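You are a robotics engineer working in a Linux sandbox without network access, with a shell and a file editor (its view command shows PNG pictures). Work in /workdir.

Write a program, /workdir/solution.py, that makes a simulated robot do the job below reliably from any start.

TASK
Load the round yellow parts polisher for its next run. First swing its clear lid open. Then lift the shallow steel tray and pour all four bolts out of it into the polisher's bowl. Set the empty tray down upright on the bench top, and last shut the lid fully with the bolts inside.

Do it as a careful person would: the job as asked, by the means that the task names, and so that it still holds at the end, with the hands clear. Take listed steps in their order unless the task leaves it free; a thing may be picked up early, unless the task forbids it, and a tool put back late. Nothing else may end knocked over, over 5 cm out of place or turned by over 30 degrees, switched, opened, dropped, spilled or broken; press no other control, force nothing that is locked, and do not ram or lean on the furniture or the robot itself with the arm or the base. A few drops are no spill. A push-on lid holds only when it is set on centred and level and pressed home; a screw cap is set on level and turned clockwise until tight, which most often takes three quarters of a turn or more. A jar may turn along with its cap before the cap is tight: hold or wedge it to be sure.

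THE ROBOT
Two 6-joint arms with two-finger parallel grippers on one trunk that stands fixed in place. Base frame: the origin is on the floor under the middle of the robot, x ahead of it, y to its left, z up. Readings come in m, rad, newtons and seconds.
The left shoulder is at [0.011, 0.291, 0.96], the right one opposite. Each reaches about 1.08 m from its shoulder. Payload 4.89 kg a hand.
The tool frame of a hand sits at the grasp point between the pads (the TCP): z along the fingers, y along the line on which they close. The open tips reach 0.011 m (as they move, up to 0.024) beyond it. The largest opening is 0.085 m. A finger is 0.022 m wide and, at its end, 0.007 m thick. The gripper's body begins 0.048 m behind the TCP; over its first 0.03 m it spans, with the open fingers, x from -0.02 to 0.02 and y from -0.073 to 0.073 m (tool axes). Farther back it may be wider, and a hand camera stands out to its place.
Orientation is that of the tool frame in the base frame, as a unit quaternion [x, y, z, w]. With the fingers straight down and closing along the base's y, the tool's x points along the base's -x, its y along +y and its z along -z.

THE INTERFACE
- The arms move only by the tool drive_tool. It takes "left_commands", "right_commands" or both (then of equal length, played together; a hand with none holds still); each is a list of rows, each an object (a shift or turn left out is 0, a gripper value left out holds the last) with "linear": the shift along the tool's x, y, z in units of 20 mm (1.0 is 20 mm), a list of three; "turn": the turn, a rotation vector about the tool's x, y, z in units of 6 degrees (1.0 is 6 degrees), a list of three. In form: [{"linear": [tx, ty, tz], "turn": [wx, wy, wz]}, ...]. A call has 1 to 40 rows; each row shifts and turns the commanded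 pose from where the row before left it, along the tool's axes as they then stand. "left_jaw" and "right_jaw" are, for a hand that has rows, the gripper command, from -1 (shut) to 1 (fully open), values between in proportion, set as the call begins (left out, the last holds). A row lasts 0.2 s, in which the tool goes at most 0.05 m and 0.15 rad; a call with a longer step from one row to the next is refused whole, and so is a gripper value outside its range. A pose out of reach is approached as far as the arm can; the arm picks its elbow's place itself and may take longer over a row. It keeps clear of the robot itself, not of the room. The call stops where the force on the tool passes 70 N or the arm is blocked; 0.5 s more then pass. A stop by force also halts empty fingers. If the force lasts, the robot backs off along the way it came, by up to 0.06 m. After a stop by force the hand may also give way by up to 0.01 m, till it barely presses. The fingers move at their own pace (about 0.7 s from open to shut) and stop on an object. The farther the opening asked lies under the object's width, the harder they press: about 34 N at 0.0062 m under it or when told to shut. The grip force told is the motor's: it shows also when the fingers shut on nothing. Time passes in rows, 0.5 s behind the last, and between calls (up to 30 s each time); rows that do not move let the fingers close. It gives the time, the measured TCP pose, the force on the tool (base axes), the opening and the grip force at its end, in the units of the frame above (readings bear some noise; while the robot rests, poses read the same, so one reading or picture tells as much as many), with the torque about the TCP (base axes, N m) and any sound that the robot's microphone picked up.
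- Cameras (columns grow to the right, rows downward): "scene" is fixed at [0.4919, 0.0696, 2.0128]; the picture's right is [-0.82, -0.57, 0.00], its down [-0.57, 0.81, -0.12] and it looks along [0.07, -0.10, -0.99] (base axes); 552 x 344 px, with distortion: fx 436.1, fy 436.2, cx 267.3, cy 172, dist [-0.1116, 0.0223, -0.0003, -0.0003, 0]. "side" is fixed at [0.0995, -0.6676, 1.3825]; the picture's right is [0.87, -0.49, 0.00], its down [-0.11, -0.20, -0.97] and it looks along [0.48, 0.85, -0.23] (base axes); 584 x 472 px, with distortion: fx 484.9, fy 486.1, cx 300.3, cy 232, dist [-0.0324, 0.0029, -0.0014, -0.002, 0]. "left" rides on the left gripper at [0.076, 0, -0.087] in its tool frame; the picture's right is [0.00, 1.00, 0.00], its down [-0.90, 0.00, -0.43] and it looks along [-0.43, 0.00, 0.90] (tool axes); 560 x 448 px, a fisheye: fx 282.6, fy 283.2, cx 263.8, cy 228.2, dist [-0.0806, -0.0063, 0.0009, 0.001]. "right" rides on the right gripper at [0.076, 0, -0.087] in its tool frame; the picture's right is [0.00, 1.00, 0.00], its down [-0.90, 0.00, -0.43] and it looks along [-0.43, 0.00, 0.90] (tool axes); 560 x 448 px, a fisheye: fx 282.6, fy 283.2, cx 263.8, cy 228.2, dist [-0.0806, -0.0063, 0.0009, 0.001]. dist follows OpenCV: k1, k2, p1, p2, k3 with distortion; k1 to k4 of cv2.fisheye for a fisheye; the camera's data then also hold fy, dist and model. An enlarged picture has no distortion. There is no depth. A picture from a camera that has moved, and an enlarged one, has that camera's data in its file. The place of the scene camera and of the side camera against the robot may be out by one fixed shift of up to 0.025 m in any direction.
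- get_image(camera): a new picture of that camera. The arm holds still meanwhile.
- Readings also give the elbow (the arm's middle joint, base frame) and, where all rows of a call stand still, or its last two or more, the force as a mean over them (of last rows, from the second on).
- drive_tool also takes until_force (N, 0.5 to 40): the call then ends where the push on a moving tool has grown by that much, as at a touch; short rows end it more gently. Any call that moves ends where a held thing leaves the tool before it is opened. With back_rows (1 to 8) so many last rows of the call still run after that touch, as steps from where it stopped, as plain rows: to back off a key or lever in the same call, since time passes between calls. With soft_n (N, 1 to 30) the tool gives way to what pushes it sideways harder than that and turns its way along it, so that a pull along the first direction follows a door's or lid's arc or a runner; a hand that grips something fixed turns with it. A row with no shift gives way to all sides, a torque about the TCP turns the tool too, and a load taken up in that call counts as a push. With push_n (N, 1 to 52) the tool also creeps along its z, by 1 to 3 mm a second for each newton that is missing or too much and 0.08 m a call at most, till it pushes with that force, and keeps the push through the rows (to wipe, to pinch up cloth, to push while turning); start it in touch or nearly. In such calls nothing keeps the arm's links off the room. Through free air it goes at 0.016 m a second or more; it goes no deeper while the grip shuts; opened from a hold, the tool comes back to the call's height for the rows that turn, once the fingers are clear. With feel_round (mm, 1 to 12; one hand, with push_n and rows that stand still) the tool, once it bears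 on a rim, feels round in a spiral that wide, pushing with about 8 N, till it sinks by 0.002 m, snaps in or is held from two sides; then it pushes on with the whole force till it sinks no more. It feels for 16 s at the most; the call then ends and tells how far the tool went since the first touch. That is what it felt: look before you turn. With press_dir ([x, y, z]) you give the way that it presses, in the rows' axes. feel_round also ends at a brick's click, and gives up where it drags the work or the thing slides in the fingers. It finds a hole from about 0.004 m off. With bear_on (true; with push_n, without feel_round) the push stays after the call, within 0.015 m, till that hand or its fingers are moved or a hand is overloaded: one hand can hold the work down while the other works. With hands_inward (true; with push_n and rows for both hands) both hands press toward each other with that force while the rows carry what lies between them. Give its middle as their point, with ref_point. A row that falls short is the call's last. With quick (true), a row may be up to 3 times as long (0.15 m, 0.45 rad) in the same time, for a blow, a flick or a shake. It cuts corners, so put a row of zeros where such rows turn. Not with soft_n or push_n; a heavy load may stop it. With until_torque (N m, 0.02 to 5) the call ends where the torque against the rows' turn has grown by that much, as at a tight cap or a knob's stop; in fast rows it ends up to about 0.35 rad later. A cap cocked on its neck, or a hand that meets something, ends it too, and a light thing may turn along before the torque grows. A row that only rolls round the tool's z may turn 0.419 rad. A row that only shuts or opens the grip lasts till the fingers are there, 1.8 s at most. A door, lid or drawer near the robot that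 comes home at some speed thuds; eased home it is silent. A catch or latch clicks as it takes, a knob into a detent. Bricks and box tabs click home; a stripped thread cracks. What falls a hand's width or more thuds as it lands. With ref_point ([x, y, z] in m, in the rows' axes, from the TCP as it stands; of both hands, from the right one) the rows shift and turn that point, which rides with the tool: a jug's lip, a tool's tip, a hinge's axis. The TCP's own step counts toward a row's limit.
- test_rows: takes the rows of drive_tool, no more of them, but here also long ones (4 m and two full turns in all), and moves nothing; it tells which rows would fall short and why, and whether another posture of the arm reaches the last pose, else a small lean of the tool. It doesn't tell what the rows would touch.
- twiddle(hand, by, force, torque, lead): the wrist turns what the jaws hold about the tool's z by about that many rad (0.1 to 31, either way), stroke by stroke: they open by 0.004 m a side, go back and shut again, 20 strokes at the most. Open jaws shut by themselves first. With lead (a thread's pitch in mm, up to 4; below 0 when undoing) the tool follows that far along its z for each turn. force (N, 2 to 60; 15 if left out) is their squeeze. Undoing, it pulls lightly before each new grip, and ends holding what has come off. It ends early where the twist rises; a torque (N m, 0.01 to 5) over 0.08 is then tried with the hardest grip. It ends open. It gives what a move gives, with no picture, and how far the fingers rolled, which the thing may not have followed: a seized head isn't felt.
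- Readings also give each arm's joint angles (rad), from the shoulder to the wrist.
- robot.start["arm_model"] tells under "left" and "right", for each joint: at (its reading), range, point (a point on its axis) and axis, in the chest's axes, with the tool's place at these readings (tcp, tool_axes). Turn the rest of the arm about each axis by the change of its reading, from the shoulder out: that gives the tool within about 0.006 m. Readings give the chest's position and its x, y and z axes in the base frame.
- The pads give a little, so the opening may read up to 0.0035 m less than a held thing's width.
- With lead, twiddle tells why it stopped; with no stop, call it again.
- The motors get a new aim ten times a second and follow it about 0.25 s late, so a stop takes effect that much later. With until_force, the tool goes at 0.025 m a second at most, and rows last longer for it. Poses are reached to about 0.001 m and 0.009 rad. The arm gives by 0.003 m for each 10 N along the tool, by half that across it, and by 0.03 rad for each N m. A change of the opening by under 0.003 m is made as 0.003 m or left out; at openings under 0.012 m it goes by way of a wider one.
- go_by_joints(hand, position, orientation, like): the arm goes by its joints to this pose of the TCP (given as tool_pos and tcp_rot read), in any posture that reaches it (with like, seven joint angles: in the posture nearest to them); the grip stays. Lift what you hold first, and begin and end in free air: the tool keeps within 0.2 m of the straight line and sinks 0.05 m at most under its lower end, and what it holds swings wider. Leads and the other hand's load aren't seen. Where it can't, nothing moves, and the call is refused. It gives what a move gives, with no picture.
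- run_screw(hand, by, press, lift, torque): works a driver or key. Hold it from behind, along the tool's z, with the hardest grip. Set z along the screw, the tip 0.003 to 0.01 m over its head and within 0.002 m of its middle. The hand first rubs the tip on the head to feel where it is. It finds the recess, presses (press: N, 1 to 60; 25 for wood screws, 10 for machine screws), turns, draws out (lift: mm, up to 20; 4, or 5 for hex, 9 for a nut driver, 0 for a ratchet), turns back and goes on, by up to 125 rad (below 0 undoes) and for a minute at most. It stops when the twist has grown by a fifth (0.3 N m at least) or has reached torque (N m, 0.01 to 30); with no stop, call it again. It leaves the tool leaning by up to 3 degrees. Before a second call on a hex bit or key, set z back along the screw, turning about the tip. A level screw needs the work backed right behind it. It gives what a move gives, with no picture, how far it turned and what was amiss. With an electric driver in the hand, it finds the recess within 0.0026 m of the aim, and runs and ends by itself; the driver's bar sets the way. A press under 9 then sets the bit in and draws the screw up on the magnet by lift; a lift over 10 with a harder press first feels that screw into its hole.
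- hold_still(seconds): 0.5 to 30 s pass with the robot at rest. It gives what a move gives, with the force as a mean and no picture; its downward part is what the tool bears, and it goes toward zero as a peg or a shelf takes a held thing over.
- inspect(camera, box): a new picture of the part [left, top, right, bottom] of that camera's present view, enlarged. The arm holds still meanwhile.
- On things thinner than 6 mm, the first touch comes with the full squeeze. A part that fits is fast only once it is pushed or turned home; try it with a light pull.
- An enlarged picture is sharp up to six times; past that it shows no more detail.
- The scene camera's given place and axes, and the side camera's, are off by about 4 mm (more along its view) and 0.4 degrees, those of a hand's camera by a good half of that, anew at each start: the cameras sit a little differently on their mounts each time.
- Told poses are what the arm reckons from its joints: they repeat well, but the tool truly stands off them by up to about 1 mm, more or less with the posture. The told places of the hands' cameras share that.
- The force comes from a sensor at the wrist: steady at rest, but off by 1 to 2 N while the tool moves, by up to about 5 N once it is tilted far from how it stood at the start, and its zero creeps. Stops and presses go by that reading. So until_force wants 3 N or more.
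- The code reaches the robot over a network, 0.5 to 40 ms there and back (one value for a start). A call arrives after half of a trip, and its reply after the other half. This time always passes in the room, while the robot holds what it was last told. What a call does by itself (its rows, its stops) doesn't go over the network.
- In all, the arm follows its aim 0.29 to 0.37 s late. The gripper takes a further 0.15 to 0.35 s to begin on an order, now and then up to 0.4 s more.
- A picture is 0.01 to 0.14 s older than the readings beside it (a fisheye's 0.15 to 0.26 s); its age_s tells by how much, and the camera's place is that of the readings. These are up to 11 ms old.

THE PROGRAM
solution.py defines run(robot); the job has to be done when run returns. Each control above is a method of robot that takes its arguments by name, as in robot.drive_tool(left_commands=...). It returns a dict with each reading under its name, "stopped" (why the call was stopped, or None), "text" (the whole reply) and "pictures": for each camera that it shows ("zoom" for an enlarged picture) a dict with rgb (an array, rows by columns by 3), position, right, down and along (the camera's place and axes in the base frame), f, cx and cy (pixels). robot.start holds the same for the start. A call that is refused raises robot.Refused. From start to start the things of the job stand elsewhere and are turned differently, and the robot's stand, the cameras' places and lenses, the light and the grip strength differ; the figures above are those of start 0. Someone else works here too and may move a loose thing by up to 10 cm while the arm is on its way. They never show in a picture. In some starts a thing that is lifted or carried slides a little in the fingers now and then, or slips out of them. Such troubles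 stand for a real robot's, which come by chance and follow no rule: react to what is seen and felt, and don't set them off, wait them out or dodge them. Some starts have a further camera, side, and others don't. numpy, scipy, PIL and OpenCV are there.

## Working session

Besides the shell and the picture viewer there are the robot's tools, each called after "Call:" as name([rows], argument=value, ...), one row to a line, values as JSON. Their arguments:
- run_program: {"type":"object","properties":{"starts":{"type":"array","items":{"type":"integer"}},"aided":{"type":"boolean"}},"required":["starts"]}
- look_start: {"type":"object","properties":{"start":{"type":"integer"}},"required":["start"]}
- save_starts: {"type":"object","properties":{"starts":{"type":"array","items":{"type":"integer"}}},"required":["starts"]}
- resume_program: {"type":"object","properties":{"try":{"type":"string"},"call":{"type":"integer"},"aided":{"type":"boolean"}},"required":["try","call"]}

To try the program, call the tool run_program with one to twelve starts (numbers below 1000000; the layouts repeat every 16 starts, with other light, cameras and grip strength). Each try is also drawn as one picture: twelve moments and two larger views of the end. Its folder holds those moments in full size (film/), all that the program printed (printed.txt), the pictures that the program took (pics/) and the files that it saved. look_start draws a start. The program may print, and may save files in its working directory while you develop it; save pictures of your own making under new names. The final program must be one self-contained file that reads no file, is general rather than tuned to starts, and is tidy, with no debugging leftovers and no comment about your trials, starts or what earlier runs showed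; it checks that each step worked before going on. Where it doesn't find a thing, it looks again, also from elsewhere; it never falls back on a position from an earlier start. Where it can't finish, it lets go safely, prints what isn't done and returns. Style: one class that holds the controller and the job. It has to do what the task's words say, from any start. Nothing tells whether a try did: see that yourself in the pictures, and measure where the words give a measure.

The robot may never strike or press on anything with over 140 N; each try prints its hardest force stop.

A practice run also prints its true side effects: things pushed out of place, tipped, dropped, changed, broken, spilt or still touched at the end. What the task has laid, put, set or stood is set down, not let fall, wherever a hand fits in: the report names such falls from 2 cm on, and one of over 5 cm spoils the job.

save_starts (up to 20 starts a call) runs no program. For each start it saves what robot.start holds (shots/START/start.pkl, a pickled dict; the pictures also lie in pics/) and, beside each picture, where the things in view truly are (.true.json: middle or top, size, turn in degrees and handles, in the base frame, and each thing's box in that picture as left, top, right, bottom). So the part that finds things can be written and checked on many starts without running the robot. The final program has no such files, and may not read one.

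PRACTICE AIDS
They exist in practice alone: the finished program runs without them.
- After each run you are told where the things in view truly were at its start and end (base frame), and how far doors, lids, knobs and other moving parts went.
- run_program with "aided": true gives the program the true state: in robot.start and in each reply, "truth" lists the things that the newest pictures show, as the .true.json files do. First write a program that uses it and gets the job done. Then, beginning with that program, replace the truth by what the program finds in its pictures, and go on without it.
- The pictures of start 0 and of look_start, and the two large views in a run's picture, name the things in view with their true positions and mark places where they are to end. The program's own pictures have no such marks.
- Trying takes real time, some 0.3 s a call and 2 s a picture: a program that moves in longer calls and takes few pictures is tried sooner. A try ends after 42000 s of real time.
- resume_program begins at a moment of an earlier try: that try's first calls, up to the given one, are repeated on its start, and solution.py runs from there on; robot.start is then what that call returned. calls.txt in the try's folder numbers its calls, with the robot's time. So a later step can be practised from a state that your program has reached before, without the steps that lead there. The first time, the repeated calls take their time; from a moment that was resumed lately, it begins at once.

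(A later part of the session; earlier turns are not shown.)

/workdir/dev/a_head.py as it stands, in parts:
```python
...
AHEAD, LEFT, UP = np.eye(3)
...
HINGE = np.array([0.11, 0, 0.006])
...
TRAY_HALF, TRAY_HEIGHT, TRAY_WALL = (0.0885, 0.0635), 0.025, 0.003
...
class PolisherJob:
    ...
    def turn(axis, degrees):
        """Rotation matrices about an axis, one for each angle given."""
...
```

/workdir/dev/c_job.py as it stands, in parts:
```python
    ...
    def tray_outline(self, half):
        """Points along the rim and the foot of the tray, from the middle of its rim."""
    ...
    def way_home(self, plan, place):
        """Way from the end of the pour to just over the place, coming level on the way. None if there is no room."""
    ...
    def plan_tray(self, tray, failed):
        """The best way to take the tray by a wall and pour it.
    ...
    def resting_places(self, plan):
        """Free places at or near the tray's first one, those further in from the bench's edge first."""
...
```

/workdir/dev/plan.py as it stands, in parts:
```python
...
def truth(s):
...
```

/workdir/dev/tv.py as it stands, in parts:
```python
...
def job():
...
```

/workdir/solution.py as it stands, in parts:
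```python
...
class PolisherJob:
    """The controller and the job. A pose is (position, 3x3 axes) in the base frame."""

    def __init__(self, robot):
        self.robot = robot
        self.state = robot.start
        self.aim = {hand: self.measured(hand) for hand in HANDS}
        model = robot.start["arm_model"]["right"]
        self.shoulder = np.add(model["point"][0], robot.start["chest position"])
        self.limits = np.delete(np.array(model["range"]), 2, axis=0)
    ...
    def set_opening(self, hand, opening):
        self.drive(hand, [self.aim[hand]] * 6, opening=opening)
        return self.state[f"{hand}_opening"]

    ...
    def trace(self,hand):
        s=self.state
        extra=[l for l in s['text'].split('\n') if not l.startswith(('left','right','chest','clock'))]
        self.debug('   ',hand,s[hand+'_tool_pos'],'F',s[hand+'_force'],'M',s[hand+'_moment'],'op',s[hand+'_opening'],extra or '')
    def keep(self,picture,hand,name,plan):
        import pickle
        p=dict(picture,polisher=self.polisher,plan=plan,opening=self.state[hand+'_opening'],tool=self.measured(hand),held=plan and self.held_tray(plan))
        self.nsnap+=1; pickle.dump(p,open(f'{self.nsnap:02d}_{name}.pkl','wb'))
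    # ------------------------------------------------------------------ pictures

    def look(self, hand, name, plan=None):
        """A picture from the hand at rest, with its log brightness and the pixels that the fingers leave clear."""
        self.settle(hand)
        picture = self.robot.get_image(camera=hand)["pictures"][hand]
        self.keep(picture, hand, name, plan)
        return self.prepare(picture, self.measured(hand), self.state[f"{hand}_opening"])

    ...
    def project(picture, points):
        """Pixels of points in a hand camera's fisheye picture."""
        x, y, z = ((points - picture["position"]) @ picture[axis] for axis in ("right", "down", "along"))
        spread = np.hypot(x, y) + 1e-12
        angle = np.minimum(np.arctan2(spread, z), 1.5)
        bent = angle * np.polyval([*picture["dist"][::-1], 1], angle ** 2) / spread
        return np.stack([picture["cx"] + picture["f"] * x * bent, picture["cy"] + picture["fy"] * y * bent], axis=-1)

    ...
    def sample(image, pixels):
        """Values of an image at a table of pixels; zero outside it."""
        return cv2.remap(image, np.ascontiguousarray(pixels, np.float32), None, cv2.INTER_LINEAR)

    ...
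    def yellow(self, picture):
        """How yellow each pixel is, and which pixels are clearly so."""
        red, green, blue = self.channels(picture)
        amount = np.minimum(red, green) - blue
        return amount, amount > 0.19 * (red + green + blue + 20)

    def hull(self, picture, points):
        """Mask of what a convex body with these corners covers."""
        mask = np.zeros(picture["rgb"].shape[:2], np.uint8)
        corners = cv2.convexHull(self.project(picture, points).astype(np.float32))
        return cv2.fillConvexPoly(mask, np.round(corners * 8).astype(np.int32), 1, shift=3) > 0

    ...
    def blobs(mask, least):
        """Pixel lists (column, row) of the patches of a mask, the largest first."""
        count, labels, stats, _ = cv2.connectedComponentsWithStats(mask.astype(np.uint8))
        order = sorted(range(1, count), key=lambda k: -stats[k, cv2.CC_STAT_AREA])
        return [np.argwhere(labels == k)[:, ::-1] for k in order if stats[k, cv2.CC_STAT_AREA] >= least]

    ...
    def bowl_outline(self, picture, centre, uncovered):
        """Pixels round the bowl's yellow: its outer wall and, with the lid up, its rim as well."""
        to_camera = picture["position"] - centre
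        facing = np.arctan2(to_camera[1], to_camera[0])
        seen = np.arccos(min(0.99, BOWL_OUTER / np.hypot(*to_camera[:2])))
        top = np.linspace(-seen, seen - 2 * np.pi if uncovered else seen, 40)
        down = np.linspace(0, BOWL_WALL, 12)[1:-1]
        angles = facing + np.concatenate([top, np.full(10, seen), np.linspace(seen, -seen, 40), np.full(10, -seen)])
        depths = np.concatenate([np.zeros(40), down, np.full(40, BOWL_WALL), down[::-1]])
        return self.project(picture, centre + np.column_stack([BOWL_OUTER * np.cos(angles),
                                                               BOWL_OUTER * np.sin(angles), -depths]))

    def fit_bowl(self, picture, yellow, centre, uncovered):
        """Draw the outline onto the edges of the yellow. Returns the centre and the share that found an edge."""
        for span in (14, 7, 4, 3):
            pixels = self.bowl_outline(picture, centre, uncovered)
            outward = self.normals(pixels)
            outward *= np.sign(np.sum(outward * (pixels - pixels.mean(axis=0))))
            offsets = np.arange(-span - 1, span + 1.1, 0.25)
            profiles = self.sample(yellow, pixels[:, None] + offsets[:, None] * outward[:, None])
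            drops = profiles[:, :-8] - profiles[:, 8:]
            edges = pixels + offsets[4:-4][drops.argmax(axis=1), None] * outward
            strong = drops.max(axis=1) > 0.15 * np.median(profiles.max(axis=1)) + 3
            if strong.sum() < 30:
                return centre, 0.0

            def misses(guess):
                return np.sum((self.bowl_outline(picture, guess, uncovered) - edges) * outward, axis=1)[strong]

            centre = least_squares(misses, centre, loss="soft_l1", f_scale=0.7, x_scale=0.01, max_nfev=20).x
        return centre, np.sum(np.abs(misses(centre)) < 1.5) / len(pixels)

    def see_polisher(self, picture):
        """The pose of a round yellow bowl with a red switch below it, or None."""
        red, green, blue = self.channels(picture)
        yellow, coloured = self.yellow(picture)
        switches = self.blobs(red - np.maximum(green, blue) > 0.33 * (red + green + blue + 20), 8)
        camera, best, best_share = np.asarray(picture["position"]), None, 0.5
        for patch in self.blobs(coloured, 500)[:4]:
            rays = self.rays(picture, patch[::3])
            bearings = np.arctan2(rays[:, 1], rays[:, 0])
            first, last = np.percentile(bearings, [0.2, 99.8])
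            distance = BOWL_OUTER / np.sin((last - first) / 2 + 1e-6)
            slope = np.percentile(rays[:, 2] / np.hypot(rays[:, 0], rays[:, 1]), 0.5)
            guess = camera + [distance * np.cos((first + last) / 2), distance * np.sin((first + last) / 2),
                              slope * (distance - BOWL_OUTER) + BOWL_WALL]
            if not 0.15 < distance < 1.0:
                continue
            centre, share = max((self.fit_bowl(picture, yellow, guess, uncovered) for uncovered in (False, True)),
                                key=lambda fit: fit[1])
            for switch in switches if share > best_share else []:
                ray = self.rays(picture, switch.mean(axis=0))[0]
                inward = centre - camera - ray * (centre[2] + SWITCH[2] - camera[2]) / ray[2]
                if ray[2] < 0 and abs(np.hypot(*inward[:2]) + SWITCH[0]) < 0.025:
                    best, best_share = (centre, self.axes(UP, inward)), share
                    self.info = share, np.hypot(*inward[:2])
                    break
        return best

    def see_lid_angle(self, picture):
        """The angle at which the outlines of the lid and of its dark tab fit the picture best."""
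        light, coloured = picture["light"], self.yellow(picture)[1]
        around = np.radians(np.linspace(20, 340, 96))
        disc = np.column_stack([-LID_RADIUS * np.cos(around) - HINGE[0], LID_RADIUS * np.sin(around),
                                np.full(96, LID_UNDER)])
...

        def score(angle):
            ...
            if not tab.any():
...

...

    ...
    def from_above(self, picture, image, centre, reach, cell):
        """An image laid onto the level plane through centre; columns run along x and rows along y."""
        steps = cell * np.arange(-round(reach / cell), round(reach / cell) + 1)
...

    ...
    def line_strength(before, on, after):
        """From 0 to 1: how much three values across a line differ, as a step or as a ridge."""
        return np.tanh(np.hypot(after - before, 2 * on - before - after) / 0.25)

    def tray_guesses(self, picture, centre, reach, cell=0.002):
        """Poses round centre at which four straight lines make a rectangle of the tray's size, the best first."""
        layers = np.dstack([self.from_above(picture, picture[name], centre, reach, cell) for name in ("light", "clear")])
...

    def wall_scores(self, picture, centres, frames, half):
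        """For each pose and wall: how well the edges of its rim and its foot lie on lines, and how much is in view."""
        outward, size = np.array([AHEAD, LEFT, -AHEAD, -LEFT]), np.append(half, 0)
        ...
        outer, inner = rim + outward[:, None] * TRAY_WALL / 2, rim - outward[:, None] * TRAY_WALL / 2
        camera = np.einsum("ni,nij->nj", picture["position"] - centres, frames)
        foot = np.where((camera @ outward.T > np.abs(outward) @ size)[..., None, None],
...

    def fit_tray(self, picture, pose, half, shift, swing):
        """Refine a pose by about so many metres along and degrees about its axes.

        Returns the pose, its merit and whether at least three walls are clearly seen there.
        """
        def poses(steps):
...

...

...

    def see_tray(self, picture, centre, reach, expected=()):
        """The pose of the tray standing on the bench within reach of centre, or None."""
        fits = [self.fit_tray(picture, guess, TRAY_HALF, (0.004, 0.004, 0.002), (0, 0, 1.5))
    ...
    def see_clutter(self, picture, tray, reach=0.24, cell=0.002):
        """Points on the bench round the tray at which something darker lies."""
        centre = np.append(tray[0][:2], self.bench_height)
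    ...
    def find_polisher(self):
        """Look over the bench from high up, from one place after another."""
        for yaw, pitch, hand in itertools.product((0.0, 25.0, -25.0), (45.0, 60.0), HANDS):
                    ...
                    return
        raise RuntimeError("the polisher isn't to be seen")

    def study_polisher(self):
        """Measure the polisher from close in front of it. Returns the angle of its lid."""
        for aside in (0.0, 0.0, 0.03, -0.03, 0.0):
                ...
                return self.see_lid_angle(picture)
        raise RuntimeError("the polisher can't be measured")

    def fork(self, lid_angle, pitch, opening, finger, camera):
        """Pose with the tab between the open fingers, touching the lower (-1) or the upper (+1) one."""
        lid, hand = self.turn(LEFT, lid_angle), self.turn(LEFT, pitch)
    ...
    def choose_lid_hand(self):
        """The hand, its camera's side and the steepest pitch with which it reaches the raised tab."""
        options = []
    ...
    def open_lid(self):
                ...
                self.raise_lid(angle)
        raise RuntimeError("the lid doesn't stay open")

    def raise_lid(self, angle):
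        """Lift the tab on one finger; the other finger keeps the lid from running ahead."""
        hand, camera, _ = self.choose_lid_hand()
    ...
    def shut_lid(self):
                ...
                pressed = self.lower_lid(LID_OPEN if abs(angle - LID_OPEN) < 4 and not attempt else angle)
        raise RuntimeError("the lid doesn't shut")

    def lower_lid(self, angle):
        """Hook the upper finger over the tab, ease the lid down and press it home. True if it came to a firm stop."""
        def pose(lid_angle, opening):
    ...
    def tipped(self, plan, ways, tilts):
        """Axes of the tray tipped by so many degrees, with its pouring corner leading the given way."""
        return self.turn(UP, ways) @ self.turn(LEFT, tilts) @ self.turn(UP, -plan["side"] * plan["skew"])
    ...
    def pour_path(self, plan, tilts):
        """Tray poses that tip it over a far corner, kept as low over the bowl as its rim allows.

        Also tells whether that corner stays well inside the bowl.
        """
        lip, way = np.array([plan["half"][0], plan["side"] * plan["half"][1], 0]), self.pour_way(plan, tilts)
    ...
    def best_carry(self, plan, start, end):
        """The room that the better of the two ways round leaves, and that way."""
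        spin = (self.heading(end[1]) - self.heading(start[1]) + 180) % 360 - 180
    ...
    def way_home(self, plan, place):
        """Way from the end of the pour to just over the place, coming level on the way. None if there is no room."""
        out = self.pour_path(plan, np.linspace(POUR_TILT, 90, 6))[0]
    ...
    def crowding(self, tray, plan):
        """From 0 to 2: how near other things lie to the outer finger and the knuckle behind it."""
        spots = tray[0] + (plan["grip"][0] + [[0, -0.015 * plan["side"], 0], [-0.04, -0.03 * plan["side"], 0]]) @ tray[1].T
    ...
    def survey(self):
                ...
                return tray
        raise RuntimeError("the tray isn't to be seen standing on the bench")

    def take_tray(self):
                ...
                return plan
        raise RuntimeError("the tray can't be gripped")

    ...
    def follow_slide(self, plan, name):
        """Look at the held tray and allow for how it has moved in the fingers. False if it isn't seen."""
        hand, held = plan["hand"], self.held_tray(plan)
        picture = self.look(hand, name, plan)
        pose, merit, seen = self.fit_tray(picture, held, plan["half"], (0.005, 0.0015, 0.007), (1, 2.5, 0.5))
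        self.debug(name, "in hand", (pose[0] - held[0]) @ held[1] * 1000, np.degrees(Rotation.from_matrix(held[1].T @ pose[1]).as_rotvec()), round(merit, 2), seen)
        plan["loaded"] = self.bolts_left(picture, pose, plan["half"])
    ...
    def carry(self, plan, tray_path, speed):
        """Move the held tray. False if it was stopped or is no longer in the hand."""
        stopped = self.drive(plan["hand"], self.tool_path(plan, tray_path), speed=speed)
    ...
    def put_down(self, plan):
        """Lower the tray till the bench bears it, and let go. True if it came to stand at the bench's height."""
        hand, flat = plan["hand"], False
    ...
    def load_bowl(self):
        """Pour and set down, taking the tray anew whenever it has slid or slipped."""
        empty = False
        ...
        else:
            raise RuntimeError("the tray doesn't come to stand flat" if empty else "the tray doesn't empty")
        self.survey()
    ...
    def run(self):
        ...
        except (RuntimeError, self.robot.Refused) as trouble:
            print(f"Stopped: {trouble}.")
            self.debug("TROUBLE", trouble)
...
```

```bash
cd /workdir; cat > dev/rand_plan.py <<'EOF'
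exec(open('/workdir/dev/tv.py').read())
from plan import truth
np.set_printoptions(precision=3,suppress=True,linewidth=200)
j=job(); rng=np.random.default_rng(int(sys.argv[2])); rooms=[]; homes=0
while len(rooms)<int(sys.argv[1]):
    s=rng.integers(16); T=truth(s); C=np.array(T['polisher lid']['pivot'])-HINGE; j.polisher=C,np.eye(3); t=T['steel parts tray']
    a=rng.uniform(0,6.283); d=rng.uniform(.03,.1)
    P=np.r_[np.array(t['centre'][:2])+d*np.array([np.cos(a),np.sin(a)]),.925]; yaw=float(t['yaw'])+rng.uniform(-30,30); F=j.turn(UP,yaw)
    o=P+j.tray_outline(TRAY_HALF)@F.T-C
    if np.hypot(o[:,0],o[:,1]).min()<0.125 or (P-C)[0]<-.33 or (P-C)[1]<-.2: continue
    try:
        p=j.plan_tray((P,F),[]); rooms.append(p['room'])
        j.home=P,F; p['stand']=P,F@j.turn(UP,90.*p['quarter']); pl=j.resting_places(p); homes+=j.way_home(p,pl[0]) is None
    except RuntimeError as e: print(s,C,P-C,round(yaw)); rooms.append(-1)
print(np.percentile(rooms,[0,2,5,10,25,50]),'no way home',homes)
EOF
(python3 dev/rand_plan.py 150 0 & python3 dev/rand_plan.py 150 1; wait)
```

```text
[0.273 0.538 0.728 0.901 0.98  1.   ] no way home 0
[0.132 0.196 0.425 0.771 0.907 1.   ] no way home 0
```

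```bash
cd /workdir; grep -h "sight None" runs/0*/log.txt | wc -l; grep -h " in hand .* False" runs/0*/log.txt | wc -l; for d in runs/01[23]*; do awk '$1>16 && $1<42 && /stopped/' $d/log.txt | cut -c1-100; done | head; grep -rhoi "[a-z_]*mean[a-z_ ]*" runs/00[1-4]*/printed.txt runs/00[1-4]*/log.txt 2>/dev/null | sort | uniq -c | head; grep -n "mean" dev/old_*.py dev/b_aided.py dev/e[1-4].py | grep -i force | head -5
```

```text
0
0
      2 left_mean force
      2 right_mean force
dev/old_a.py:202:        return np.array(self.state.get(f"{hand}_mean force", self.state[f"{hand}_force"]))
```

```bash
cd /workdir; grep -rl "mean force" runs/00[1-4]*/printed.txt runs/00[1-4]*/log.txt 2>/dev/null | head -3; grep -rh -B1 -A1 "mean force" runs/00[1-4]*/printed.txt runs/00[1-4]*/log.txt | cut -c1-420 | head -12
```

```text
runs/003_start2/printed.txt
runs/004_start1/printed.txt
left_force: [2.7, 1.2, 0.1]
left_mean force: [2.91, 1.2, -0.04]
left_moment: [-0.09, 0.1, -0.17]
--
right_force: [-0.7, -0.2, -0.4]
right_mean force: [-0.53, -0.11, -0.37]
right_moment: [0.04, -0.1, 0.0]
--
left_force: [0.2, -0.2, -0.1]
left_mean force: [0.23, -0.13, -0.09]
left_moment: [0.0, 0.02, 0.01]
--grep: runs/00[1-4]*/log.txt: No such file or directory
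```

```bash
cd /workdir; mkdir -p dev/v2; cat > dev/v2/p1.py <<'EOF'
"""Load the parts polisher: open its lid, pour in the bolts, set the tray down, shut the lid."""
import itertools
from types import SimpleNamespace

import cv2
import numpy as np
from scipy.optimize import least_squares
from scipy.spatial.transform import Rotation

AHEAD, LEFT, UP = np.eye(3)
HANDS = ("left", "right")

# The arm (m): upper arm, forearm, sideways offset of the wrist, wrist link, wrist centre to TCP.
UPPER_ARM, FOREARM, WRIST_SIDE, WRIST_LINK, HAND_LENGTH = 0.425, 0.392, 0.134, 0.1, 0.242
TOOL_AT_ZERO = np.array([[-1.0, 0, 0], [0, 0, 1], [0, 1, 0]])
ARM_RADIUS, FULL_OPENING = 0.065, 0.085
# Balls (x, y, z, radius in the tool frame) round the knuckles, the gripper's body and the camera.
HAND_BALLS = np.array([[0, 0.04, -0.06, 0.025], [0, -0.04, -0.06, 0.025], [0, 0, -0.11, 0.045],
                       [0, 0, -0.17, 0.045], [0.08, 0, -0.097, 0.03]])

# The polisher, from the middle of its rim, with x from the lid's tab to the hinge.
BOWL_OUTER, BOWL_INNER, BOWL_WALL, BOWL_DEPTH, RIM_HEIGHT = 0.104, 0.09, 0.07, 0.062, 0.146
HINGE = np.array([0.11, 0, 0.006])
SWITCH = np.array([-0.1165, 0, -0.111])
# The lid and its tab, from the hinge; the angle at which it stands open by itself.
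TAB_END, TAB_LENGTH, TAB_WIDTH, TAB_UNDER, TAB_OVER = 0.244, 0.036, 0.05, -0.005, 0.002
LID_RADIUS, LID_UNDER, LID_OPEN = 0.105, -0.003, 93.0

# The tray (half its length and width, its height, its wall) and the bolts.
TRAY_HALF, TRAY_HEIGHT, TRAY_WALL = (0.0885, 0.0635), 0.025, 0.003
BOLTS, BOLT_LENGTH, BOLT_WIDTH = 4, 0.039, 0.006
# The opening that goes over the tray's wall, how far the tips reach down it, and the tilt that empties it.
WALL_GAP, GRIP_DEPTH, POUR_TILT = 0.022, 0.021, 125.0

OPENING, POURING, SETTING_DOWN, SHUTTING = STEPS = (
    "open the lid", "pour all the bolts into the bowl", "set the tray down", "shut the lid")


class PolisherJob:
    """The controller and the job.

    A pose is (position, 3x3 axes) in the base frame; the tray's is that of the middle of its rim.
    Lengths are in metres, joint angles in radians and all other angles in degrees.
    """

    def __init__(self, robot):
        self.robot = robot
        self.state = robot.start
        self.aim = {hand: self.measured(hand) for hand in HANDS}
        model = robot.start["arm_model"]["right"]
        self.shoulder = np.add(model["point"][0], robot.start["chest position"])
        self.limits = np.delete(np.array(model["range"]), 2, axis=0)
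        self.polisher = None
        self.home = None  # the tray's pose when it was first taken
        self.holding = None  # the plan of the grip, while a hand has the tray
        self.bad_grips = []  # places at which taking the tray has failed
        self.clutter = np.empty((0, 3))  # points on the bench that other things cover
        self.done = set()

    # ------------------------------------------------------------------ geometry

    @staticmethod
    def turn(axis, degrees):
        """Rotation matrices about an axis, one for each angle given."""
        return Rotation.from_rotvec(np.multiply.outer(np.radians(degrees), axis)).as_matrix()

    @staticmethod
    def axes(z, x):
        """Axes with the given z, and x as near as can be to the given one."""
        z = z / np.linalg.norm(z)
        x = x - z * (x @ z)
        x = x / np.linalg.norm(x)
        return np.column_stack([x, np.cross(z, x), z])

    @staticmethod
    def heading(axes):
        return np.degrees(np.arctan2(axes[1, 0], axes[0, 0]))

    @staticmethod
    def tilt(axes):
        return np.degrees(np.arccos(np.clip(axes[2, 2], -1, 1)))

    @staticmethod
    def shifted(pose, by):
        return pose[0] + by, pose[1]

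    @staticmethod
    def between(start, end, count):
        """Poses on the straight way from start (left out) to end."""
        swing = Rotation.from_matrix(start[1].T @ end[1]).as_rotvec()
        return [(start[0] + t * (end[0] - start[0]), start[1] @ Rotation.from_rotvec(t * swing).as_matrix())
                for t in np.linspace(0, 1, count + 1)[1:]]

    @staticmethod
    def tip_reach(opening):
        """How far the fingertips reach beyond the TCP."""
        return 0.024 - 0.013 * (opening / FULL_OPENING) ** 2

    @staticmethod
    def tray_outline(half):
        """Points along the rim and the foot of the tray, in its own frame."""
        corners = np.array([[1, 1], [-1, 1], [-1, -1], [1, -1], [1, 1]]) * half
        rim = np.vstack([np.linspace(a, b, 18, endpoint=False) for a, b in zip(corners, corners[1:])])
        return np.vstack([np.column_stack([rim, np.full(len(rim), z)]) for z in (0, -TRAY_HEIGHT)])

    def at_polisher(self, points):
        centre, axes = self.polisher
        return centre + np.asarray(points) @ axes.T

    def from_axis(self, points):
        """Level distance of points from the middle of the polisher."""
        return np.linalg.norm((points - self.polisher[0])[..., :2], axis=-1)

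    # ------------------------------------------------------------------ kinematics and clearance

    @staticmethod
    def mirror(hand):
        return np.array([1.0, 1.0 if hand == "right" else -1.0, 1.0])

    def solve_arm(self, hand, path):
        """Joint angles (elbow up) for each pose, and points along the forearm and the wrist."""
        mirror = self.mirror(hand)
        axes = np.array([pose[1] for pose in path]) * np.outer(mirror, mirror)
        wrist = np.array([pose[0] for pose in path]) * mirror - HAND_LENGTH * axes[:, :, 2] - self.shoulder
        spread = np.maximum(np.hypot(wrist[:, 0], wrist[:, 1]), WRIST_SIDE)
        pan = np.arctan2(wrist[:, 1], wrist[:, 0]) - np.arcsin(WRIST_SIDE / spread)
        plane = self.turn(UP, np.degrees(pan))
        rest = plane.transpose(0, 2, 1) @ axes @ TOOL_AT_ZERO.T
        pitch = np.arctan2(-rest[:, 0, 1], -rest[:, 2, 1])
        bend = np.arccos(np.clip(rest[:, 1, 1], -1, 1))
        roll = np.arctan2(-rest[:, 1, 0], rest[:, 1, 2])
        out = np.sqrt(spread ** 2 - WRIST_SIDE ** 2) - WRIST_LINK * np.cos(pitch)
        high = wrist[:, 2] + WRIST_LINK * np.sin(pitch)
        elbow = np.arccos(np.clip((out ** 2 + high ** 2 - UPPER_ARM ** 2 - FOREARM ** 2)
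                                  / (2 * UPPER_ARM * FOREARM), -1, 1))
        lift = np.arctan2(out, high) - np.arctan2(FOREARM * np.sin(elbow), UPPER_ARM + FOREARM * np.cos(elbow))
        lowest = self.limits[3].mean() - np.pi
        nod = (lift + elbow - pitch - lowest) % (2 * np.pi) + lowest
        joint = UPPER_ARM * np.column_stack([np.sin(lift), 0 * lift, np.cos(lift)])
        end = np.column_stack([out, 0 * out, high])
        links = np.stack([(joint + end) / 2, (joint + 3 * end) / 4, end, end + WRIST_SIDE * LEFT], axis=1)
        links = np.concatenate([links @ plane.transpose(0, 2, 1), wrist[:, None]], axis=1)
        return np.column_stack([pan, lift, elbow, nod, bend, roll]), (links + self.shoulder) * mirror

    def pose_of(self, hand, joints):
        """The tool's pose at these joint angles."""
        pan, lift, elbow, nod, bend, roll = joints
        mirror, pitch, plane = self.mirror(hand), lift + elbow - nod, self.turn(UP, np.degrees(pan))
        axes = plane @ Rotation.from_euler("YXY", [pitch, -bend, roll]).as_matrix() @ TOOL_AT_ZERO
        wrist = [UPPER_ARM * np.sin(lift) + FOREARM * np.sin(lift + elbow) + WRIST_LINK * np.cos(pitch), WRIST_SIDE,
                 UPPER_ARM * np.cos(lift) + FOREARM * np.cos(lift + elbow) - WRIST_LINK * np.sin(pitch)]
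        return (self.shoulder + plane @ wrist + HAND_LENGTH * axes[:, 2]) * mirror, axes * np.outer(mirror, mirror)

    def room_distance(self, points):
        """Distance to the bench, the polisher with its lid up, and the zones beside and behind it."""
        if self.polisher is None:
            return np.full(points.shape[:-1], np.inf)
        x, y, z = np.moveaxis((points - self.polisher[0]) @ self.polisher[1], -1, 0)
        radius = np.hypot(x, y)
        solids = [(z + RIM_HEIGHT,), (radius - 0.105, z), (radius - 0.125, z + 0.09),
                  (0.105 - x, abs(y) - 0.11, z - 0.245), (0.15 - x, z - 0.16),
                  (-0.13 - x, 0.2 - y, z - 0.03), (-0.04 - x, y + 0.26, z - 0.16)]
        return np.min([np.linalg.norm(np.maximum(faces, 0), axis=0) + np.minimum(np.max(faces, axis=0), 0)
                       for faces in solids], axis=0)

    def ease(self, hand, path):
        """How much room a path leaves the joints, the hand and the arm: 1 is plenty, below 0 it can't be driven."""
        joints, links = self.solve_arm(hand, path)
        if len(path) > 1 and np.abs(np.diff(joints, axis=0)).max() > 1.2:
            return -1.0
        spare = np.minimum(joints - self.limits[:, 0], self.limits[:, 1] - joints)
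        spare[:, 2] -= 0.2
        spare[:, 4] = np.minimum(joints[:, 4], np.pi - joints[:, 4]) - 0.25
        balls = np.array([position + HAND_BALLS[:, :3] @ axes.T for position, axes in path])
        return min(1.0, (spare.min() - 0.05) / 0.3,
                   ((self.room_distance(balls) - HAND_BALLS[:, 3]).min() - 0.005) / 0.02,
                   (self.room_distance(links).min() - ARM_RADIUS - 0.015) / 0.03)

    def swing(self, hand, start, end):
        """Poses along the way on which the joints turn evenly."""
        first, last = self.solve_arm(hand, [start, end])[0]
        count = int(np.abs(last - first).max() / 0.07) + 1
        return [self.pose_of(hand, first + t * (last - first)) for t in np.linspace(0, 1, count + 1)[1:-1]] + [end]

    def parked(self, hand):
        return np.array([0.3, -0.45, 1.35]) * self.mirror(hand), self.axes(-UP, -AHEAD)

    def clear_way(self, hand, goal):
        """A way through free air for an empty hand, from where it is to the goal."""
        start = self.aim[hand]
        routes = [self.swing(hand, start, goal)]
        for by in ([0, 0, 0.08], [-0.08, 0, 0.08], [-0.15, 0, 0.15]):
            leave, arrive = self.shifted(start, by), self.shifted(goal, by)
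            routes.append(self.between(start, leave, 4) + self.swing(hand, leave, arrive)
                          + self.between(arrive, goal, 4))
        routes.append(self.swing(hand, start, self.parked(hand)) + self.swing(hand, self.parked(hand), goal))
        wanted = min(self.ease(hand, [start]), self.ease(hand, [goal])) - 0.05
        lowest = min(start[0][2], goal[0][2]) - 0.03
        for route in routes:
            tips = np.array([position + 0.01 * axes[:, 2] for position, axes in route])
            room = self.room_distance(tips)
            if (self.ease(hand, route) >= wanted and tips[:, 2].min() > lowest
                    and room.min() >= min(0.04, room[0], room[-1])):
                return route
        raise RuntimeError(f"there is no clear way for the {hand} hand")

    # ------------------------------------------------------------------ motion

    def measured(self, hand):
        return (np.array(self.state[f"{hand}_tool_pos"], float),
                Rotation.from_quat(self.state[f"{hand}_tcp_rot"]).as_matrix())

    def drive(self, hand, path, speed=0.15, opening=None, **options):
        """Drive through the poses. Returns why the hand stopped early, or None."""
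        rows, pose, stopped = [], self.aim[hand], None
        for goal in path:
            swing = Rotation.from_matrix(pose[1].T @ goal[1]).as_rotvec()
            count = max(np.linalg.norm(goal[0] - pose[0]) / (0.2 * speed),
                        np.linalg.norm(swing) / np.clip(0.7 * speed, 0.03, 0.14))
            count = max(1, int(np.ceil(count)))
            for step in self.between(pose, goal, count):
                rows.append({"linear": (pose[1].T @ (step[0] - pose[0]) / 0.02).tolist(),
                             "turn": (np.degrees(swing) / count / 6).tolist()})
                pose = step
        if opening is not None:
            options[f"{hand}_jaw"] = float(2 * opening / FULL_OPENING - 1)
        for first in range(0, len(rows), 40):
            self.state = self.robot.drive_tool(**{f"{hand}_commands": rows[first:first + 40]}, **options)
            stopped = self.state["stopped"]
            if stopped:
                break
        if not stopped and np.linalg.norm(self.measured(hand)[0] - pose[0]) > 0.01:
            stopped = "it fell short"
        self.aim[hand] = self.measured(hand) if stopped else pose
        return stopped or None

    def move(self, hand, path, **options):
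        """Drive through free air, where nothing should stop the hand."""
        stopped = self.drive(hand, path, **options)
        if stopped:
            raise RuntimeError(f"the {hand} hand was stopped on its way ({stopped})")

    def move_by(self, hand, by, **options):
        self.move(hand, [self.shifted(self.aim[hand], by)], **options)

    def set_opening(self, hand, opening):
        """Open or shut the fingers. Returns the opening that they come to."""
        self.drive(hand, [self.aim[hand]] * 6, opening=opening)
        return self.state[f"{hand}_opening"]

    def settle(self, hand):
        """Let the arm come to rest. Returns the force on its tool."""
        self.state = self.robot.hold_still(seconds=0.5)
        return np.array(self.state.get(f"{hand}_mean force", self.state[f"{hand}_force"]))

    def park(self, hand):
        if np.linalg.norm(self.aim[hand][0] - self.parked(hand)[0]) > 0.02:
            self.move(hand, self.clear_way(hand, self.parked(hand)), speed=0.22)

    def travel(self, hand, goal, opening=FULL_OPENING):
        """Take an empty hand to a pose in free air, with the other arm out of the way."""
        self.park("right" if hand == "left" else "left")
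        self.move(hand, self.clear_way(hand, goal), speed=0.22, opening=opening)

EOF
cat > dev/v2/p2.py <<'EOF'
    # ------------------------------------------------------------------ pictures

    def look(self, hand):
        """A picture from the hand at rest, with its log brightness and the pixels that the fingers leave clear."""
        self.settle(hand)
        picture = self.robot.get_image(camera=hand)["pictures"][hand]
        picture["light"] = np.log(cv2.GaussianBlur(self.channels(picture).max(axis=0), (0, 0), 0.7) + 20)
        (position, axes), opening = self.measured(hand), self.state[f"{hand}_opening"]
        gap, tip = opening / 2, self.tip_reach(opening)
        profile = (gap - 0.002, tip), (gap + 0.01, tip), (gap + 0.022, -0.02), (0.075, -0.045), (0.075, -0.06)
        finger = np.array([[x, y, z] for x in (-0.012, 0.014) for y, z in (*profile, (0, -0.05))])
        hidden = np.any([self.hull(picture, position + finger * [1, side, 1] @ axes.T) for side in (1, -1)], axis=0)
        rows, columns = np.indices(hidden.shape)
        in_lens = np.hypot(columns - picture["cx"], rows - picture["cy"]) < 0.97 * picture["f"]
        picture["clear"] = (in_lens & ~np.maximum.accumulate(hidden, axis=0)).astype(np.float32)
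        return picture

    @staticmethod
    def project(picture, points):
        """Pixels of points in a hand camera's fisheye picture."""
        x, y, z = ((points - picture["position"]) @ picture[axis] for axis in ("right", "down", "along"))
        spread = np.hypot(x, y) + 1e-12
        angle = np.minimum(np.arctan2(spread, z), 1.5)
        bent = angle * np.polyval([*picture["dist"][::-1], 1], angle ** 2) / spread
        return np.stack([picture["cx"] + picture["f"] * x * bent, picture["cy"] + picture["fy"] * y * bent], axis=-1)

    @staticmethod
    def rays(picture, pixels):
        """Directions, in the base frame, in which these pixels look."""
        lens = np.array([[picture["f"], 0, picture["cx"]], [0, picture["fy"], picture["cy"]], [0, 0, 1]])
        flat = cv2.fisheye.undistortPoints(np.asarray(pixels, float).reshape(-1, 1, 2), lens,
                                           np.asarray(picture["dist"], float))[:, 0]
        return flat[:, :1] * picture["right"] + flat[:, 1:] * picture["down"] + picture["along"]

    @staticmethod
    def sample(image, pixels):
        """Values of an image at a table of pixels; zero outside it."""
        return cv2.remap(image, np.ascontiguousarray(pixels, np.float32), None, cv2.INTER_LINEAR)

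    @staticmethod
    def channels(picture):
        return np.moveaxis(picture["rgb"][..., :3].astype(np.float32), -1, 0)

    def yellow(self, picture):
        """How yellow each pixel is, and which pixels are clearly so."""
        red, green, blue = self.channels(picture)
        amount = np.minimum(red, green) - blue
        return amount, amount > 0.19 * (red + green + blue + 20)

    def hull(self, picture, points):
        """Mask of what a convex body with these corners covers."""
        mask = np.zeros(picture["rgb"].shape[:2], np.uint8)
        corners = cv2.convexHull(self.project(picture, points).astype(np.float32))
        return cv2.fillConvexPoly(mask, np.round(corners * 8).astype(np.int32), 1, shift=3) > 0

    @staticmethod
    def normals(pixels):
        """Unit vectors across a curve of pixels."""
        along = np.gradient(pixels, axis=-2)
        return along[..., ::-1] * [1, -1] / (np.linalg.norm(along, axis=-1, keepdims=True) + 1e-9)

    @staticmethod
    def blobs(mask, least):
        """Pixel lists (column, row) of the patches of a mask, the largest first."""
        count, labels, stats, _ = cv2.connectedComponentsWithStats(mask.astype(np.uint8))
        order = sorted(range(1, count), key=lambda k: -stats[k, cv2.CC_STAT_AREA])
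        return [np.argwhere(labels == k)[:, ::-1] for k in order if stats[k, cv2.CC_STAT_AREA] >= least]

    def from_above(self, picture, image, centre, reach, cell):
        """An image laid onto the level plane through centre; columns run along x and rows along y."""
        steps = cell * np.arange(-round(reach / cell), round(reach / cell) + 1)
        x, y = np.meshgrid(steps, steps)
        return self.sample(image, self.project(picture, centre + np.stack([x, y, 0 * x], axis=-1)))

    # ------------------------------------------------------------------ seeing the polisher

    def bowl_outline(self, picture, centre, uncovered):
        """Pixels round the bowl's yellow: its outer wall and, with the lid up, its rim as well."""
        to_camera = picture["position"] - centre
        facing = np.arctan2(to_camera[1], to_camera[0])
        seen = np.arccos(min(0.99, BOWL_OUTER / np.hypot(*to_camera[:2])))
        top = np.linspace(-seen, seen - 2 * np.pi if uncovered else seen, 40)
        down = np.linspace(0, BOWL_WALL, 12)[1:-1]
        angles = facing + np.concatenate([top, np.full(10, seen), np.linspace(seen, -seen, 40), np.full(10, -seen)])
        depths = np.concatenate([np.zeros(40), down, np.full(40, BOWL_WALL), down[::-1]])
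        return self.project(picture, centre + np.column_stack([BOWL_OUTER * np.cos(angles),
                                                               BOWL_OUTER * np.sin(angles), -depths]))

    def fit_bowl(self, picture, yellow, centre, uncovered):
        """Draw the outline onto the edges of the yellow. Returns the centre and the share that found an edge."""
        def misses(guess):
            return np.sum((self.bowl_outline(picture, guess, uncovered) - edges) * outward, axis=1)[strong]

        for span in (14, 7, 4, 3):
            pixels = self.bowl_outline(picture, centre, uncovered)
            outward = self.normals(pixels)
            outward *= np.sign(np.sum(outward * (pixels - pixels.mean(axis=0))))
            offsets = np.arange(-span - 1, span + 1.1, 0.25)
            profiles = self.sample(yellow, pixels[:, None] + offsets[:, None] * outward[:, None])
            drops = profiles[:, :-8] - profiles[:, 8:]
            edges = pixels + offsets[4:-4][drops.argmax(axis=1), None] * outward
            strong = drops.max(axis=1) > 0.15 * np.median(profiles.max(axis=1)) + 3
            if strong.sum() < 30:
                return centre, 0.0
            centre = least_squares(misses, centre, loss="soft_l1", f_scale=0.7, x_scale=0.01, max_nfev=20).x
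        return centre, np.sum(np.abs(misses(centre)) < 1.5) / len(pixels)

    def see_polisher(self, picture):
        """The pose of a round yellow bowl with a red switch below it, or None."""
        red, green, blue = self.channels(picture)
        yellow, coloured = self.yellow(picture)
        switches = self.blobs(red - np.maximum(green, blue) > 0.33 * (red + green + blue + 20), 8)
        camera, best, best_share = np.asarray(picture["position"]), None, 0.5
        for patch in self.blobs(coloured, 500)[:4]:
            rays = self.rays(picture, patch[::3])
            first, last = np.percentile(np.arctan2(rays[:, 1], rays[:, 0]), [0.2, 99.8])
            distance = BOWL_OUTER / np.sin((last - first) / 2 + 1e-6)
            if not 0.15 < distance < 1.0:
                continue
            slope = np.percentile(rays[:, 2] / np.hypot(rays[:, 0], rays[:, 1]), 0.5)
            guess = camera + [distance * np.cos((first + last) / 2), distance * np.sin((first + last) / 2),
                              slope * (distance - BOWL_OUTER) + BOWL_WALL]
            centre, share = max((self.fit_bowl(picture, yellow, guess, uncovered) for uncovered in (False, True)),
                                key=lambda fit: fit[1])
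            for switch in switches:
                ray = self.rays(picture, switch.mean(axis=0))[0]
                inward = centre - camera - ray * (centre[2] + SWITCH[2] - camera[2]) / ray[2]
                if share > best_share and ray[2] < 0 and abs(np.hypot(*inward[:2]) + SWITCH[0]) < 0.025:
                    best, best_share = (centre, self.axes(UP, inward)), share
        return best

    def see_lid_angle(self, picture):
        """The angle at which the outlines of the lid and of its dark tab fit the picture best."""
        light, coloured = picture["light"], self.yellow(picture)[1]
        around = np.radians(np.linspace(20, 340, 96))
        disc = np.column_stack([-LID_RADIUS * np.cos(around) - HINGE[0], LID_RADIUS * np.sin(around),
                                np.full(96, LID_UNDER)])
        box = np.array(list(itertools.product((-TAB_END, TAB_LENGTH - TAB_END), (-TAB_WIDTH / 2, TAB_WIDTH / 2),
                                              (TAB_UNDER, TAB_OVER))))

        def score(angle):
            lid = self.turn(LEFT, angle)
            edge = self.project(picture, self.at_polisher(HINGE + disc @ lid.T))
            across = 1.5 * self.normals(edge)
            steps = self.sample(light, (edge + across)[None]) - self.sample(light, (edge - across)[None])
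            tab = self.hull(picture, self.at_polisher(HINGE + box @ lid.T))
            if not tab.any():
                return -1.0
            beside = (cv2.dilate(tab.astype(np.uint8), np.ones((7, 7))) > 0) & ~tab
            return (np.tanh(np.abs(steps.reshape(-1, 6).mean(axis=1)) / 0.15).mean()
                    + np.median(light[beside]) - light[tab].mean() - coloured[tab].mean())

        return max(np.arange(-2.0, 99.0, 0.5), key=score)

    def count_bolts(self, picture, cell=0.001):
        """Count the grey bars on the bowl's green floor, leaving out the hub in its middle."""
        red, green, blue = self.channels(picture)
        colour = (2 * green - red - blue + 8) / (red + green + blue + 25)
        colour = self.from_above(picture, colour, self.at_polisher([0, 0, 0.004 - BOWL_DEPTH]), 0.11, cell)
        middle = len(colour) // 2
        rows, columns = np.indices(colour.shape)
        radius = cell * np.hypot(rows - middle, columns - middle)
        grey = colour < (np.median(colour[radius < 0.07]) + np.percentile(colour[radius < 0.02], 10)) / 2
        hubs = self.blobs(cv2.erode((grey & (radius < 0.025)).astype(np.uint8), np.ones((9, 9))), 1)
        hub = hubs[0].mean(axis=0) if hubs else (middle, middle)
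        radius = cell * np.hypot(rows - hub[1], columns - hub[0])
        grey = (grey & (0.014 < radius) & (radius < BOWL_INNER + 0.003)).astype(np.float32)
        y, x = np.mgrid[-22:23, -22:23]
        bars = [((abs(x * np.cos(a) + y * np.sin(a)) < BOLT_LENGTH / cell / 2 - 1)
                 & (abs(y * np.cos(a) - x * np.sin(a)) < BOLT_WIDTH / cell / 2 - 0.7)).astype(np.float32)
                for a in np.linspace(0, np.pi, 24, endpoint=False)]
        for count in range(BOLTS):
            covers = np.array([cv2.filter2D(grey, -1, bar / bar.sum(), borderType=cv2.BORDER_CONSTANT)
                               for bar in bars])
            if covers.max() < 0.4:
                return count
            which, row, column = np.unravel_index(covers.argmax(), covers.shape)
            spot = np.zeros_like(grey)
            spot[row, column] = 1
            grey[cv2.dilate(spot, cv2.dilate(bars[which], np.ones((3, 3))).astype(np.uint8)) > 0] = 0
        return BOLTS

    # ------------------------------------------------------------------ seeing the tray

    @staticmethod
    def line_strength(before, on, after):
        """From 0 to 1: how much three values across a line differ, as a step or as a ridge."""
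        return np.tanh(np.hypot(after - before, 2 * on - before - after) / 0.25)

    def tray_guesses(self, picture, centre, reach, cell=0.002):
        """Poses round centre at which four straight lines make a rectangle of the tray's size, the best first."""
        layers = np.dstack([self.from_above(picture, picture[key], centre, reach, cell) for key in ("light", "clear")])
        middle, half, guesses = len(layers) // 2, np.round(np.divide(TRAY_HALF, cell)).astype(int), []
        for yaw in range(0, 180, 3):
            turned = cv2.warpAffine(layers, cv2.getRotationMatrix2D((middle, middle), yaw, 1), layers.shape[:2])
            total = 1.0
            for view, along, across in ((turned, *half), (turned.transpose(1, 0, 2), *half[::-1])):
                light, clear = np.moveaxis(cv2.blur(view, (13, 1)), -1, 0)
                line = self.line_strength(np.roll(light, 1, axis=0), light, np.roll(light, -1, axis=0))
                line *= cv2.erode(clear, np.ones((3, 1))) > 0.999
                wall = cv2.blur(cv2.dilate(line, np.ones((3, 1))), (2 * along - 9, 1)) + 0.05
                total = (total * np.roll(wall, across, axis=0) * np.roll(wall, -across, axis=0)).T
            _, best, _, (column, row) = cv2.minMaxLoc(total)
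            axes = self.turn(UP, yaw)
            guesses.append((best, centre + axes @ [cell * (column - middle), cell * (row - middle), 0], axes))
        return [guess[1:] for guess in sorted(guesses, key=lambda guess: -guess[0])]

    def wall_scores(self, picture, centres, frames, half):
        """For each pose and wall: how well the edges of its rim and its foot lie on lines, and how much is in view."""
        outward, size = np.array([AHEAD, LEFT, -AHEAD, -LEFT]), np.append(half, 0)
        rim = (outward[:, None] + np.linspace(-0.92, 0.92, 24)[:, None] * np.cross(UP, outward)[:, None]) * size
        outer, inner = rim + outward[:, None] * TRAY_WALL / 2, rim - outward[:, None] * TRAY_WALL / 2
        camera = np.einsum("ni,nij->nj", picture["position"] - centres, frames)
        foot = np.where((camera @ outward.T > np.abs(outward) @ size)[..., None, None],
                        outer - TRAY_HEIGHT * UP, inner - (TRAY_HEIGHT - TRAY_WALL) * UP)
        lines = np.stack(np.broadcast_arrays(outer, inner, foot), axis=2).reshape(len(centres), -1, 3)
        pixels = self.project(picture, centres[:, None] + lines @ frames.transpose(0, 2, 1))
        across = 1.3 * self.normals(pixels.reshape(-1, 24, 2)).reshape(pixels.shape)
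        pieces = len(centres), 4, -1, 4
        values = [self.sample(picture["light"], pixels + k * across).reshape(pieces).mean(axis=-1) for k in (-1, 0, 1)]
        clear = (self.sample(picture["clear"], pixels) > 0.999).reshape(pieces).all(axis=-1)
        return (self.line_strength(*values) * clear).sum(axis=-1) / (clear.sum(axis=-1) + 0.1), clear.mean(axis=-1)

    def fit_tray(self, picture, pose, half, shift, swing):
        """Refine a pose by about so many metres along and degrees about its axes.

        Returns the pose, its merit and whether the walls in view, three at least, are all clearly seen there.
        """
        def poses(steps):
            swings = Rotation.from_rotvec(np.radians(steps[:, 3:])).as_matrix()
            return pose[0] + steps[:, :3] @ pose[1].T, pose[1] @ swings

        def merits(steps):
            scores, shares = self.wall_scores(picture, *poses(steps), half)
            weights = np.minimum(shares, 0.4)
            return ((np.sqrt(scores) * weights).sum(axis=1) / (weights.sum(axis=1) + 0.04)
                    - 0.004 * np.sum((steps / (spread + 1e-9)) ** 2, axis=1))

        chance, spread = np.random.default_rng(0), np.array([*shift, *swing])
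        steps = chance.normal(0, 1.3 * spread, (2000, 6))
        for kept, scale in ((60, 0.4), (40, 0.3), (20, 0.2), (10, 0.15), (5, 0.1), (3, 0.05)):
            best = steps[np.argsort(-merits(steps))[:kept]]
            steps = np.vstack([best, np.resize(best, (500, 6)) + chance.normal(0, scale * spread, (500, 6))])
        best = steps[[np.argmax(merits(steps))]]
        centres, frames = poses(best)
        scores, shares = self.wall_scores(picture, centres, frames, half)
        in_view = scores[shares > 0.2]
        return (centres[0], frames[0]), merits(best)[0], len(in_view) >= 3 and in_view.min() > 0.25

    def see_tray(self, picture, centre, reach, expected=()):
        """The pose of the tray standing on the bench within reach of centre, or None."""
        fits = [self.fit_tray(picture, guess, TRAY_HALF, (0.004, 0.004, 0.002), (0, 0, 1.5))
                for guess in [*expected, *self.tray_guesses(picture, centre, reach)[:3]]]
        return max((fit for fit in fits if fit[2]), key=lambda fit: fit[1], default=[None])[0]

    def see_clutter(self, picture, tray, reach=0.24, cell=0.002):
        """Points on the bench round the tray at which something darker lies."""
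        centre = np.append(tray[0][:2], self.polisher[0][2] - RIM_HEIGHT)
        free = picture["clear"] * ~self.hull(picture, tray[0] + 1.1 * self.tray_outline(TRAY_HALF) @ tray[1].T)
        light, free = (self.from_above(picture, image, centre, reach, cell) for image in (picture["light"], free))
        levels = np.clip((light - 3) * 96, 0, 255).astype(np.uint8)
        darker = (cv2.medianBlur(levels, 31).astype(int) - levels > 30) & (free > 0.999)
        rows, columns = np.nonzero(cv2.morphologyEx(darker.astype(np.uint8), cv2.MORPH_OPEN, np.ones((4, 4))))
        points = centre + np.column_stack([cell * columns - reach, cell * rows - reach, 0 * rows])
        return points[self.from_axis(points) > 0.135]

    def bolts_left(self, picture, pose, half):
        """Whether the smooth floor of the held tray shows the fine detail of a bolt."""
        floor = self.tray_outline(np.subtract(half, TRAY_WALL)) * [1, 1, 0] + (0.005 - TRAY_HEIGHT) * UP
        inside = self.hull(picture, pose[0] + floor @ pose[1].T) & (cv2.erode(picture["clear"], np.ones((9, 9))) > 0)
        return np.sum(inside & (cv2.cornerMinEigenVal(picture["light"], 5) > 0.06 ** 2)) > 70

EOF
cat > dev/v2/p3.py <<'EOF'
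    # ------------------------------------------------------------------ the polisher and its lid

    def find_polisher(self):
        """Look over the bench from high up, from one place after another."""
        for yaw, pitch, hand in itertools.product((0.0, 25.0, -25.0), (45.0, 60.0), HANDS):
            axes = self.turn(UP, yaw) @ self.axes(self.turn(LEFT, pitch) @ AHEAD, -UP)
            view = np.array([0.42, -0.2, 1.33]) * self.mirror(hand), axes
            if self.ease(hand, [view]) > 0:
                self.travel(hand, view)
                seen = self.see_polisher(self.look(hand))
                if seen:
                    self.polisher = seen
                    return
        raise RuntimeError("the polisher isn't to be seen")

    def study_polisher(self):
        """Measure the polisher from close in front of it. Returns the angle of its lid."""
        for aside in (0.0, 0.0, 0.03, -0.03, 0.0):
            hand, camera, _ = self.choose_lid_hand()
            self.travel(hand, self.facing(camera, [-0.26, aside, 0.11], 15.0))
            picture = self.look(hand)
            seen = self.see_polisher(picture)
            if seen is None:
                self.find_polisher()
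                continue
            moved, self.polisher = np.linalg.norm(seen[0] - self.polisher[0]), seen
            if moved < 0.03:
                return self.see_lid_angle(picture)
        raise RuntimeError("the polisher can't be measured")

    def facing(self, camera, position, pitch):
        """Pose in the polisher's frame that points at it, so many degrees down, the camera left (+1) or right (-1)."""
        return self.at_polisher(position), self.polisher[1] @ self.axes(self.turn(LEFT, pitch) @ AHEAD, camera * LEFT)

    def fork(self, lid_angle, pitch, opening, finger, camera):
        """Pose with the tab between the open fingers, touching the lower (-1) or the upper (+1) one."""
        lid, hand = self.turn(LEFT, lid_angle), self.turn(LEFT, pitch)
        if finger < 0:
            tip = lid @ [0.018 - TAB_END, 0, TAB_UNDER]
        else:
            tip = lid @ [-TAB_END, 0, TAB_OVER] + 0.017 * (hand if lid_angle > pitch else lid) @ AHEAD
        return self.facing(camera, HINGE + tip - hand @ [self.tip_reach(opening), 0, finger * opening / 2], pitch)

    def choose_lid_hand(self):
        """The hand, its camera's side and the steepest pitch with which it reaches the raised tab."""
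        options = []
        for hand, pitch in itertools.product(HANDS, (40.0, 35.0, 30.0, 25.0)):
            camera = -1 if hand == "left" else 1
            top = self.shifted(self.fork(LID_OPEN + 4, pitch, 0.08, 1, camera), 0.025 * UP)
            elbow = self.solve_arm(hand, [top])[0][0, 2]
            options.append((elbow > 0.3, pitch if elbow > 0.3 else -pitch, elbow, hand, camera, pitch))
        return max(options)[3:]

    def raise_lid(self, angle, force):
        """Lift the tab on one finger; the other finger keeps the lid from running ahead."""
        hand, camera, _ = self.choose_lid_hand()
        path = [self.fork(a, np.interp(a, [0, 40], [15, 25]), 0.04, -1, camera)
                for a in np.linspace(angle - 4, LID_OPEN, 38)]
        approach = [self.shifted(path[0], -0.05 * path[0][1][:, 2]), path[0]]
        if not self.drive(hand, approach, opening=0.04, until_force=8):
            self.drive(hand, path[1:], until_force=force)
        self.move_by(hand, -0.07 * self.aim[hand][1][:, 2])

    def lower_lid(self, angle, force):
        """Hook the upper finger over the tab, ease the lid down and press it home. True if it came to a firm stop."""
        def pose(lid_angle, opening):
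            return self.fork(lid_angle, np.interp(lid_angle, [0, 50], [15, steepest]), opening, 1, camera)

        hand, camera, steepest = self.choose_lid_hand()
        opening, pressed = 0.08 if angle > 50 else 0.04, False
        hooked = pose(angle + 3, opening)
        above = self.shifted(hooked, -0.022 * self.polisher[1] @ self.turn(LEFT, angle) @ AHEAD)
        self.move(hand, [self.shifted(above, -0.09 * self.polisher[1] @ AHEAD)], opening=opening)
        stopped = self.drive(hand, [above], until_force=8) or self.drive(hand, [hooked], speed=0.03, until_force=8)
        if not stopped and angle > 50:
            stopped = self.drive(hand, [pose(a, 0.08) for a in np.linspace(angle, 50, 18)], until_force=force + 7)
        if not stopped:
            stopped = self.drive(hand, [pose(a, 0.04) for a in np.linspace(min(angle, 47), 3, 18)],
                                 opening=0.04, until_force=force + 7)
        if not stopped:
            pressed = bool(self.drive(hand, [self.shifted(pose(0, 0.04), -0.014 * UP)], speed=0.01, until_force=force))
        self.move_by(hand, 0.012 * UP, speed=0.05)
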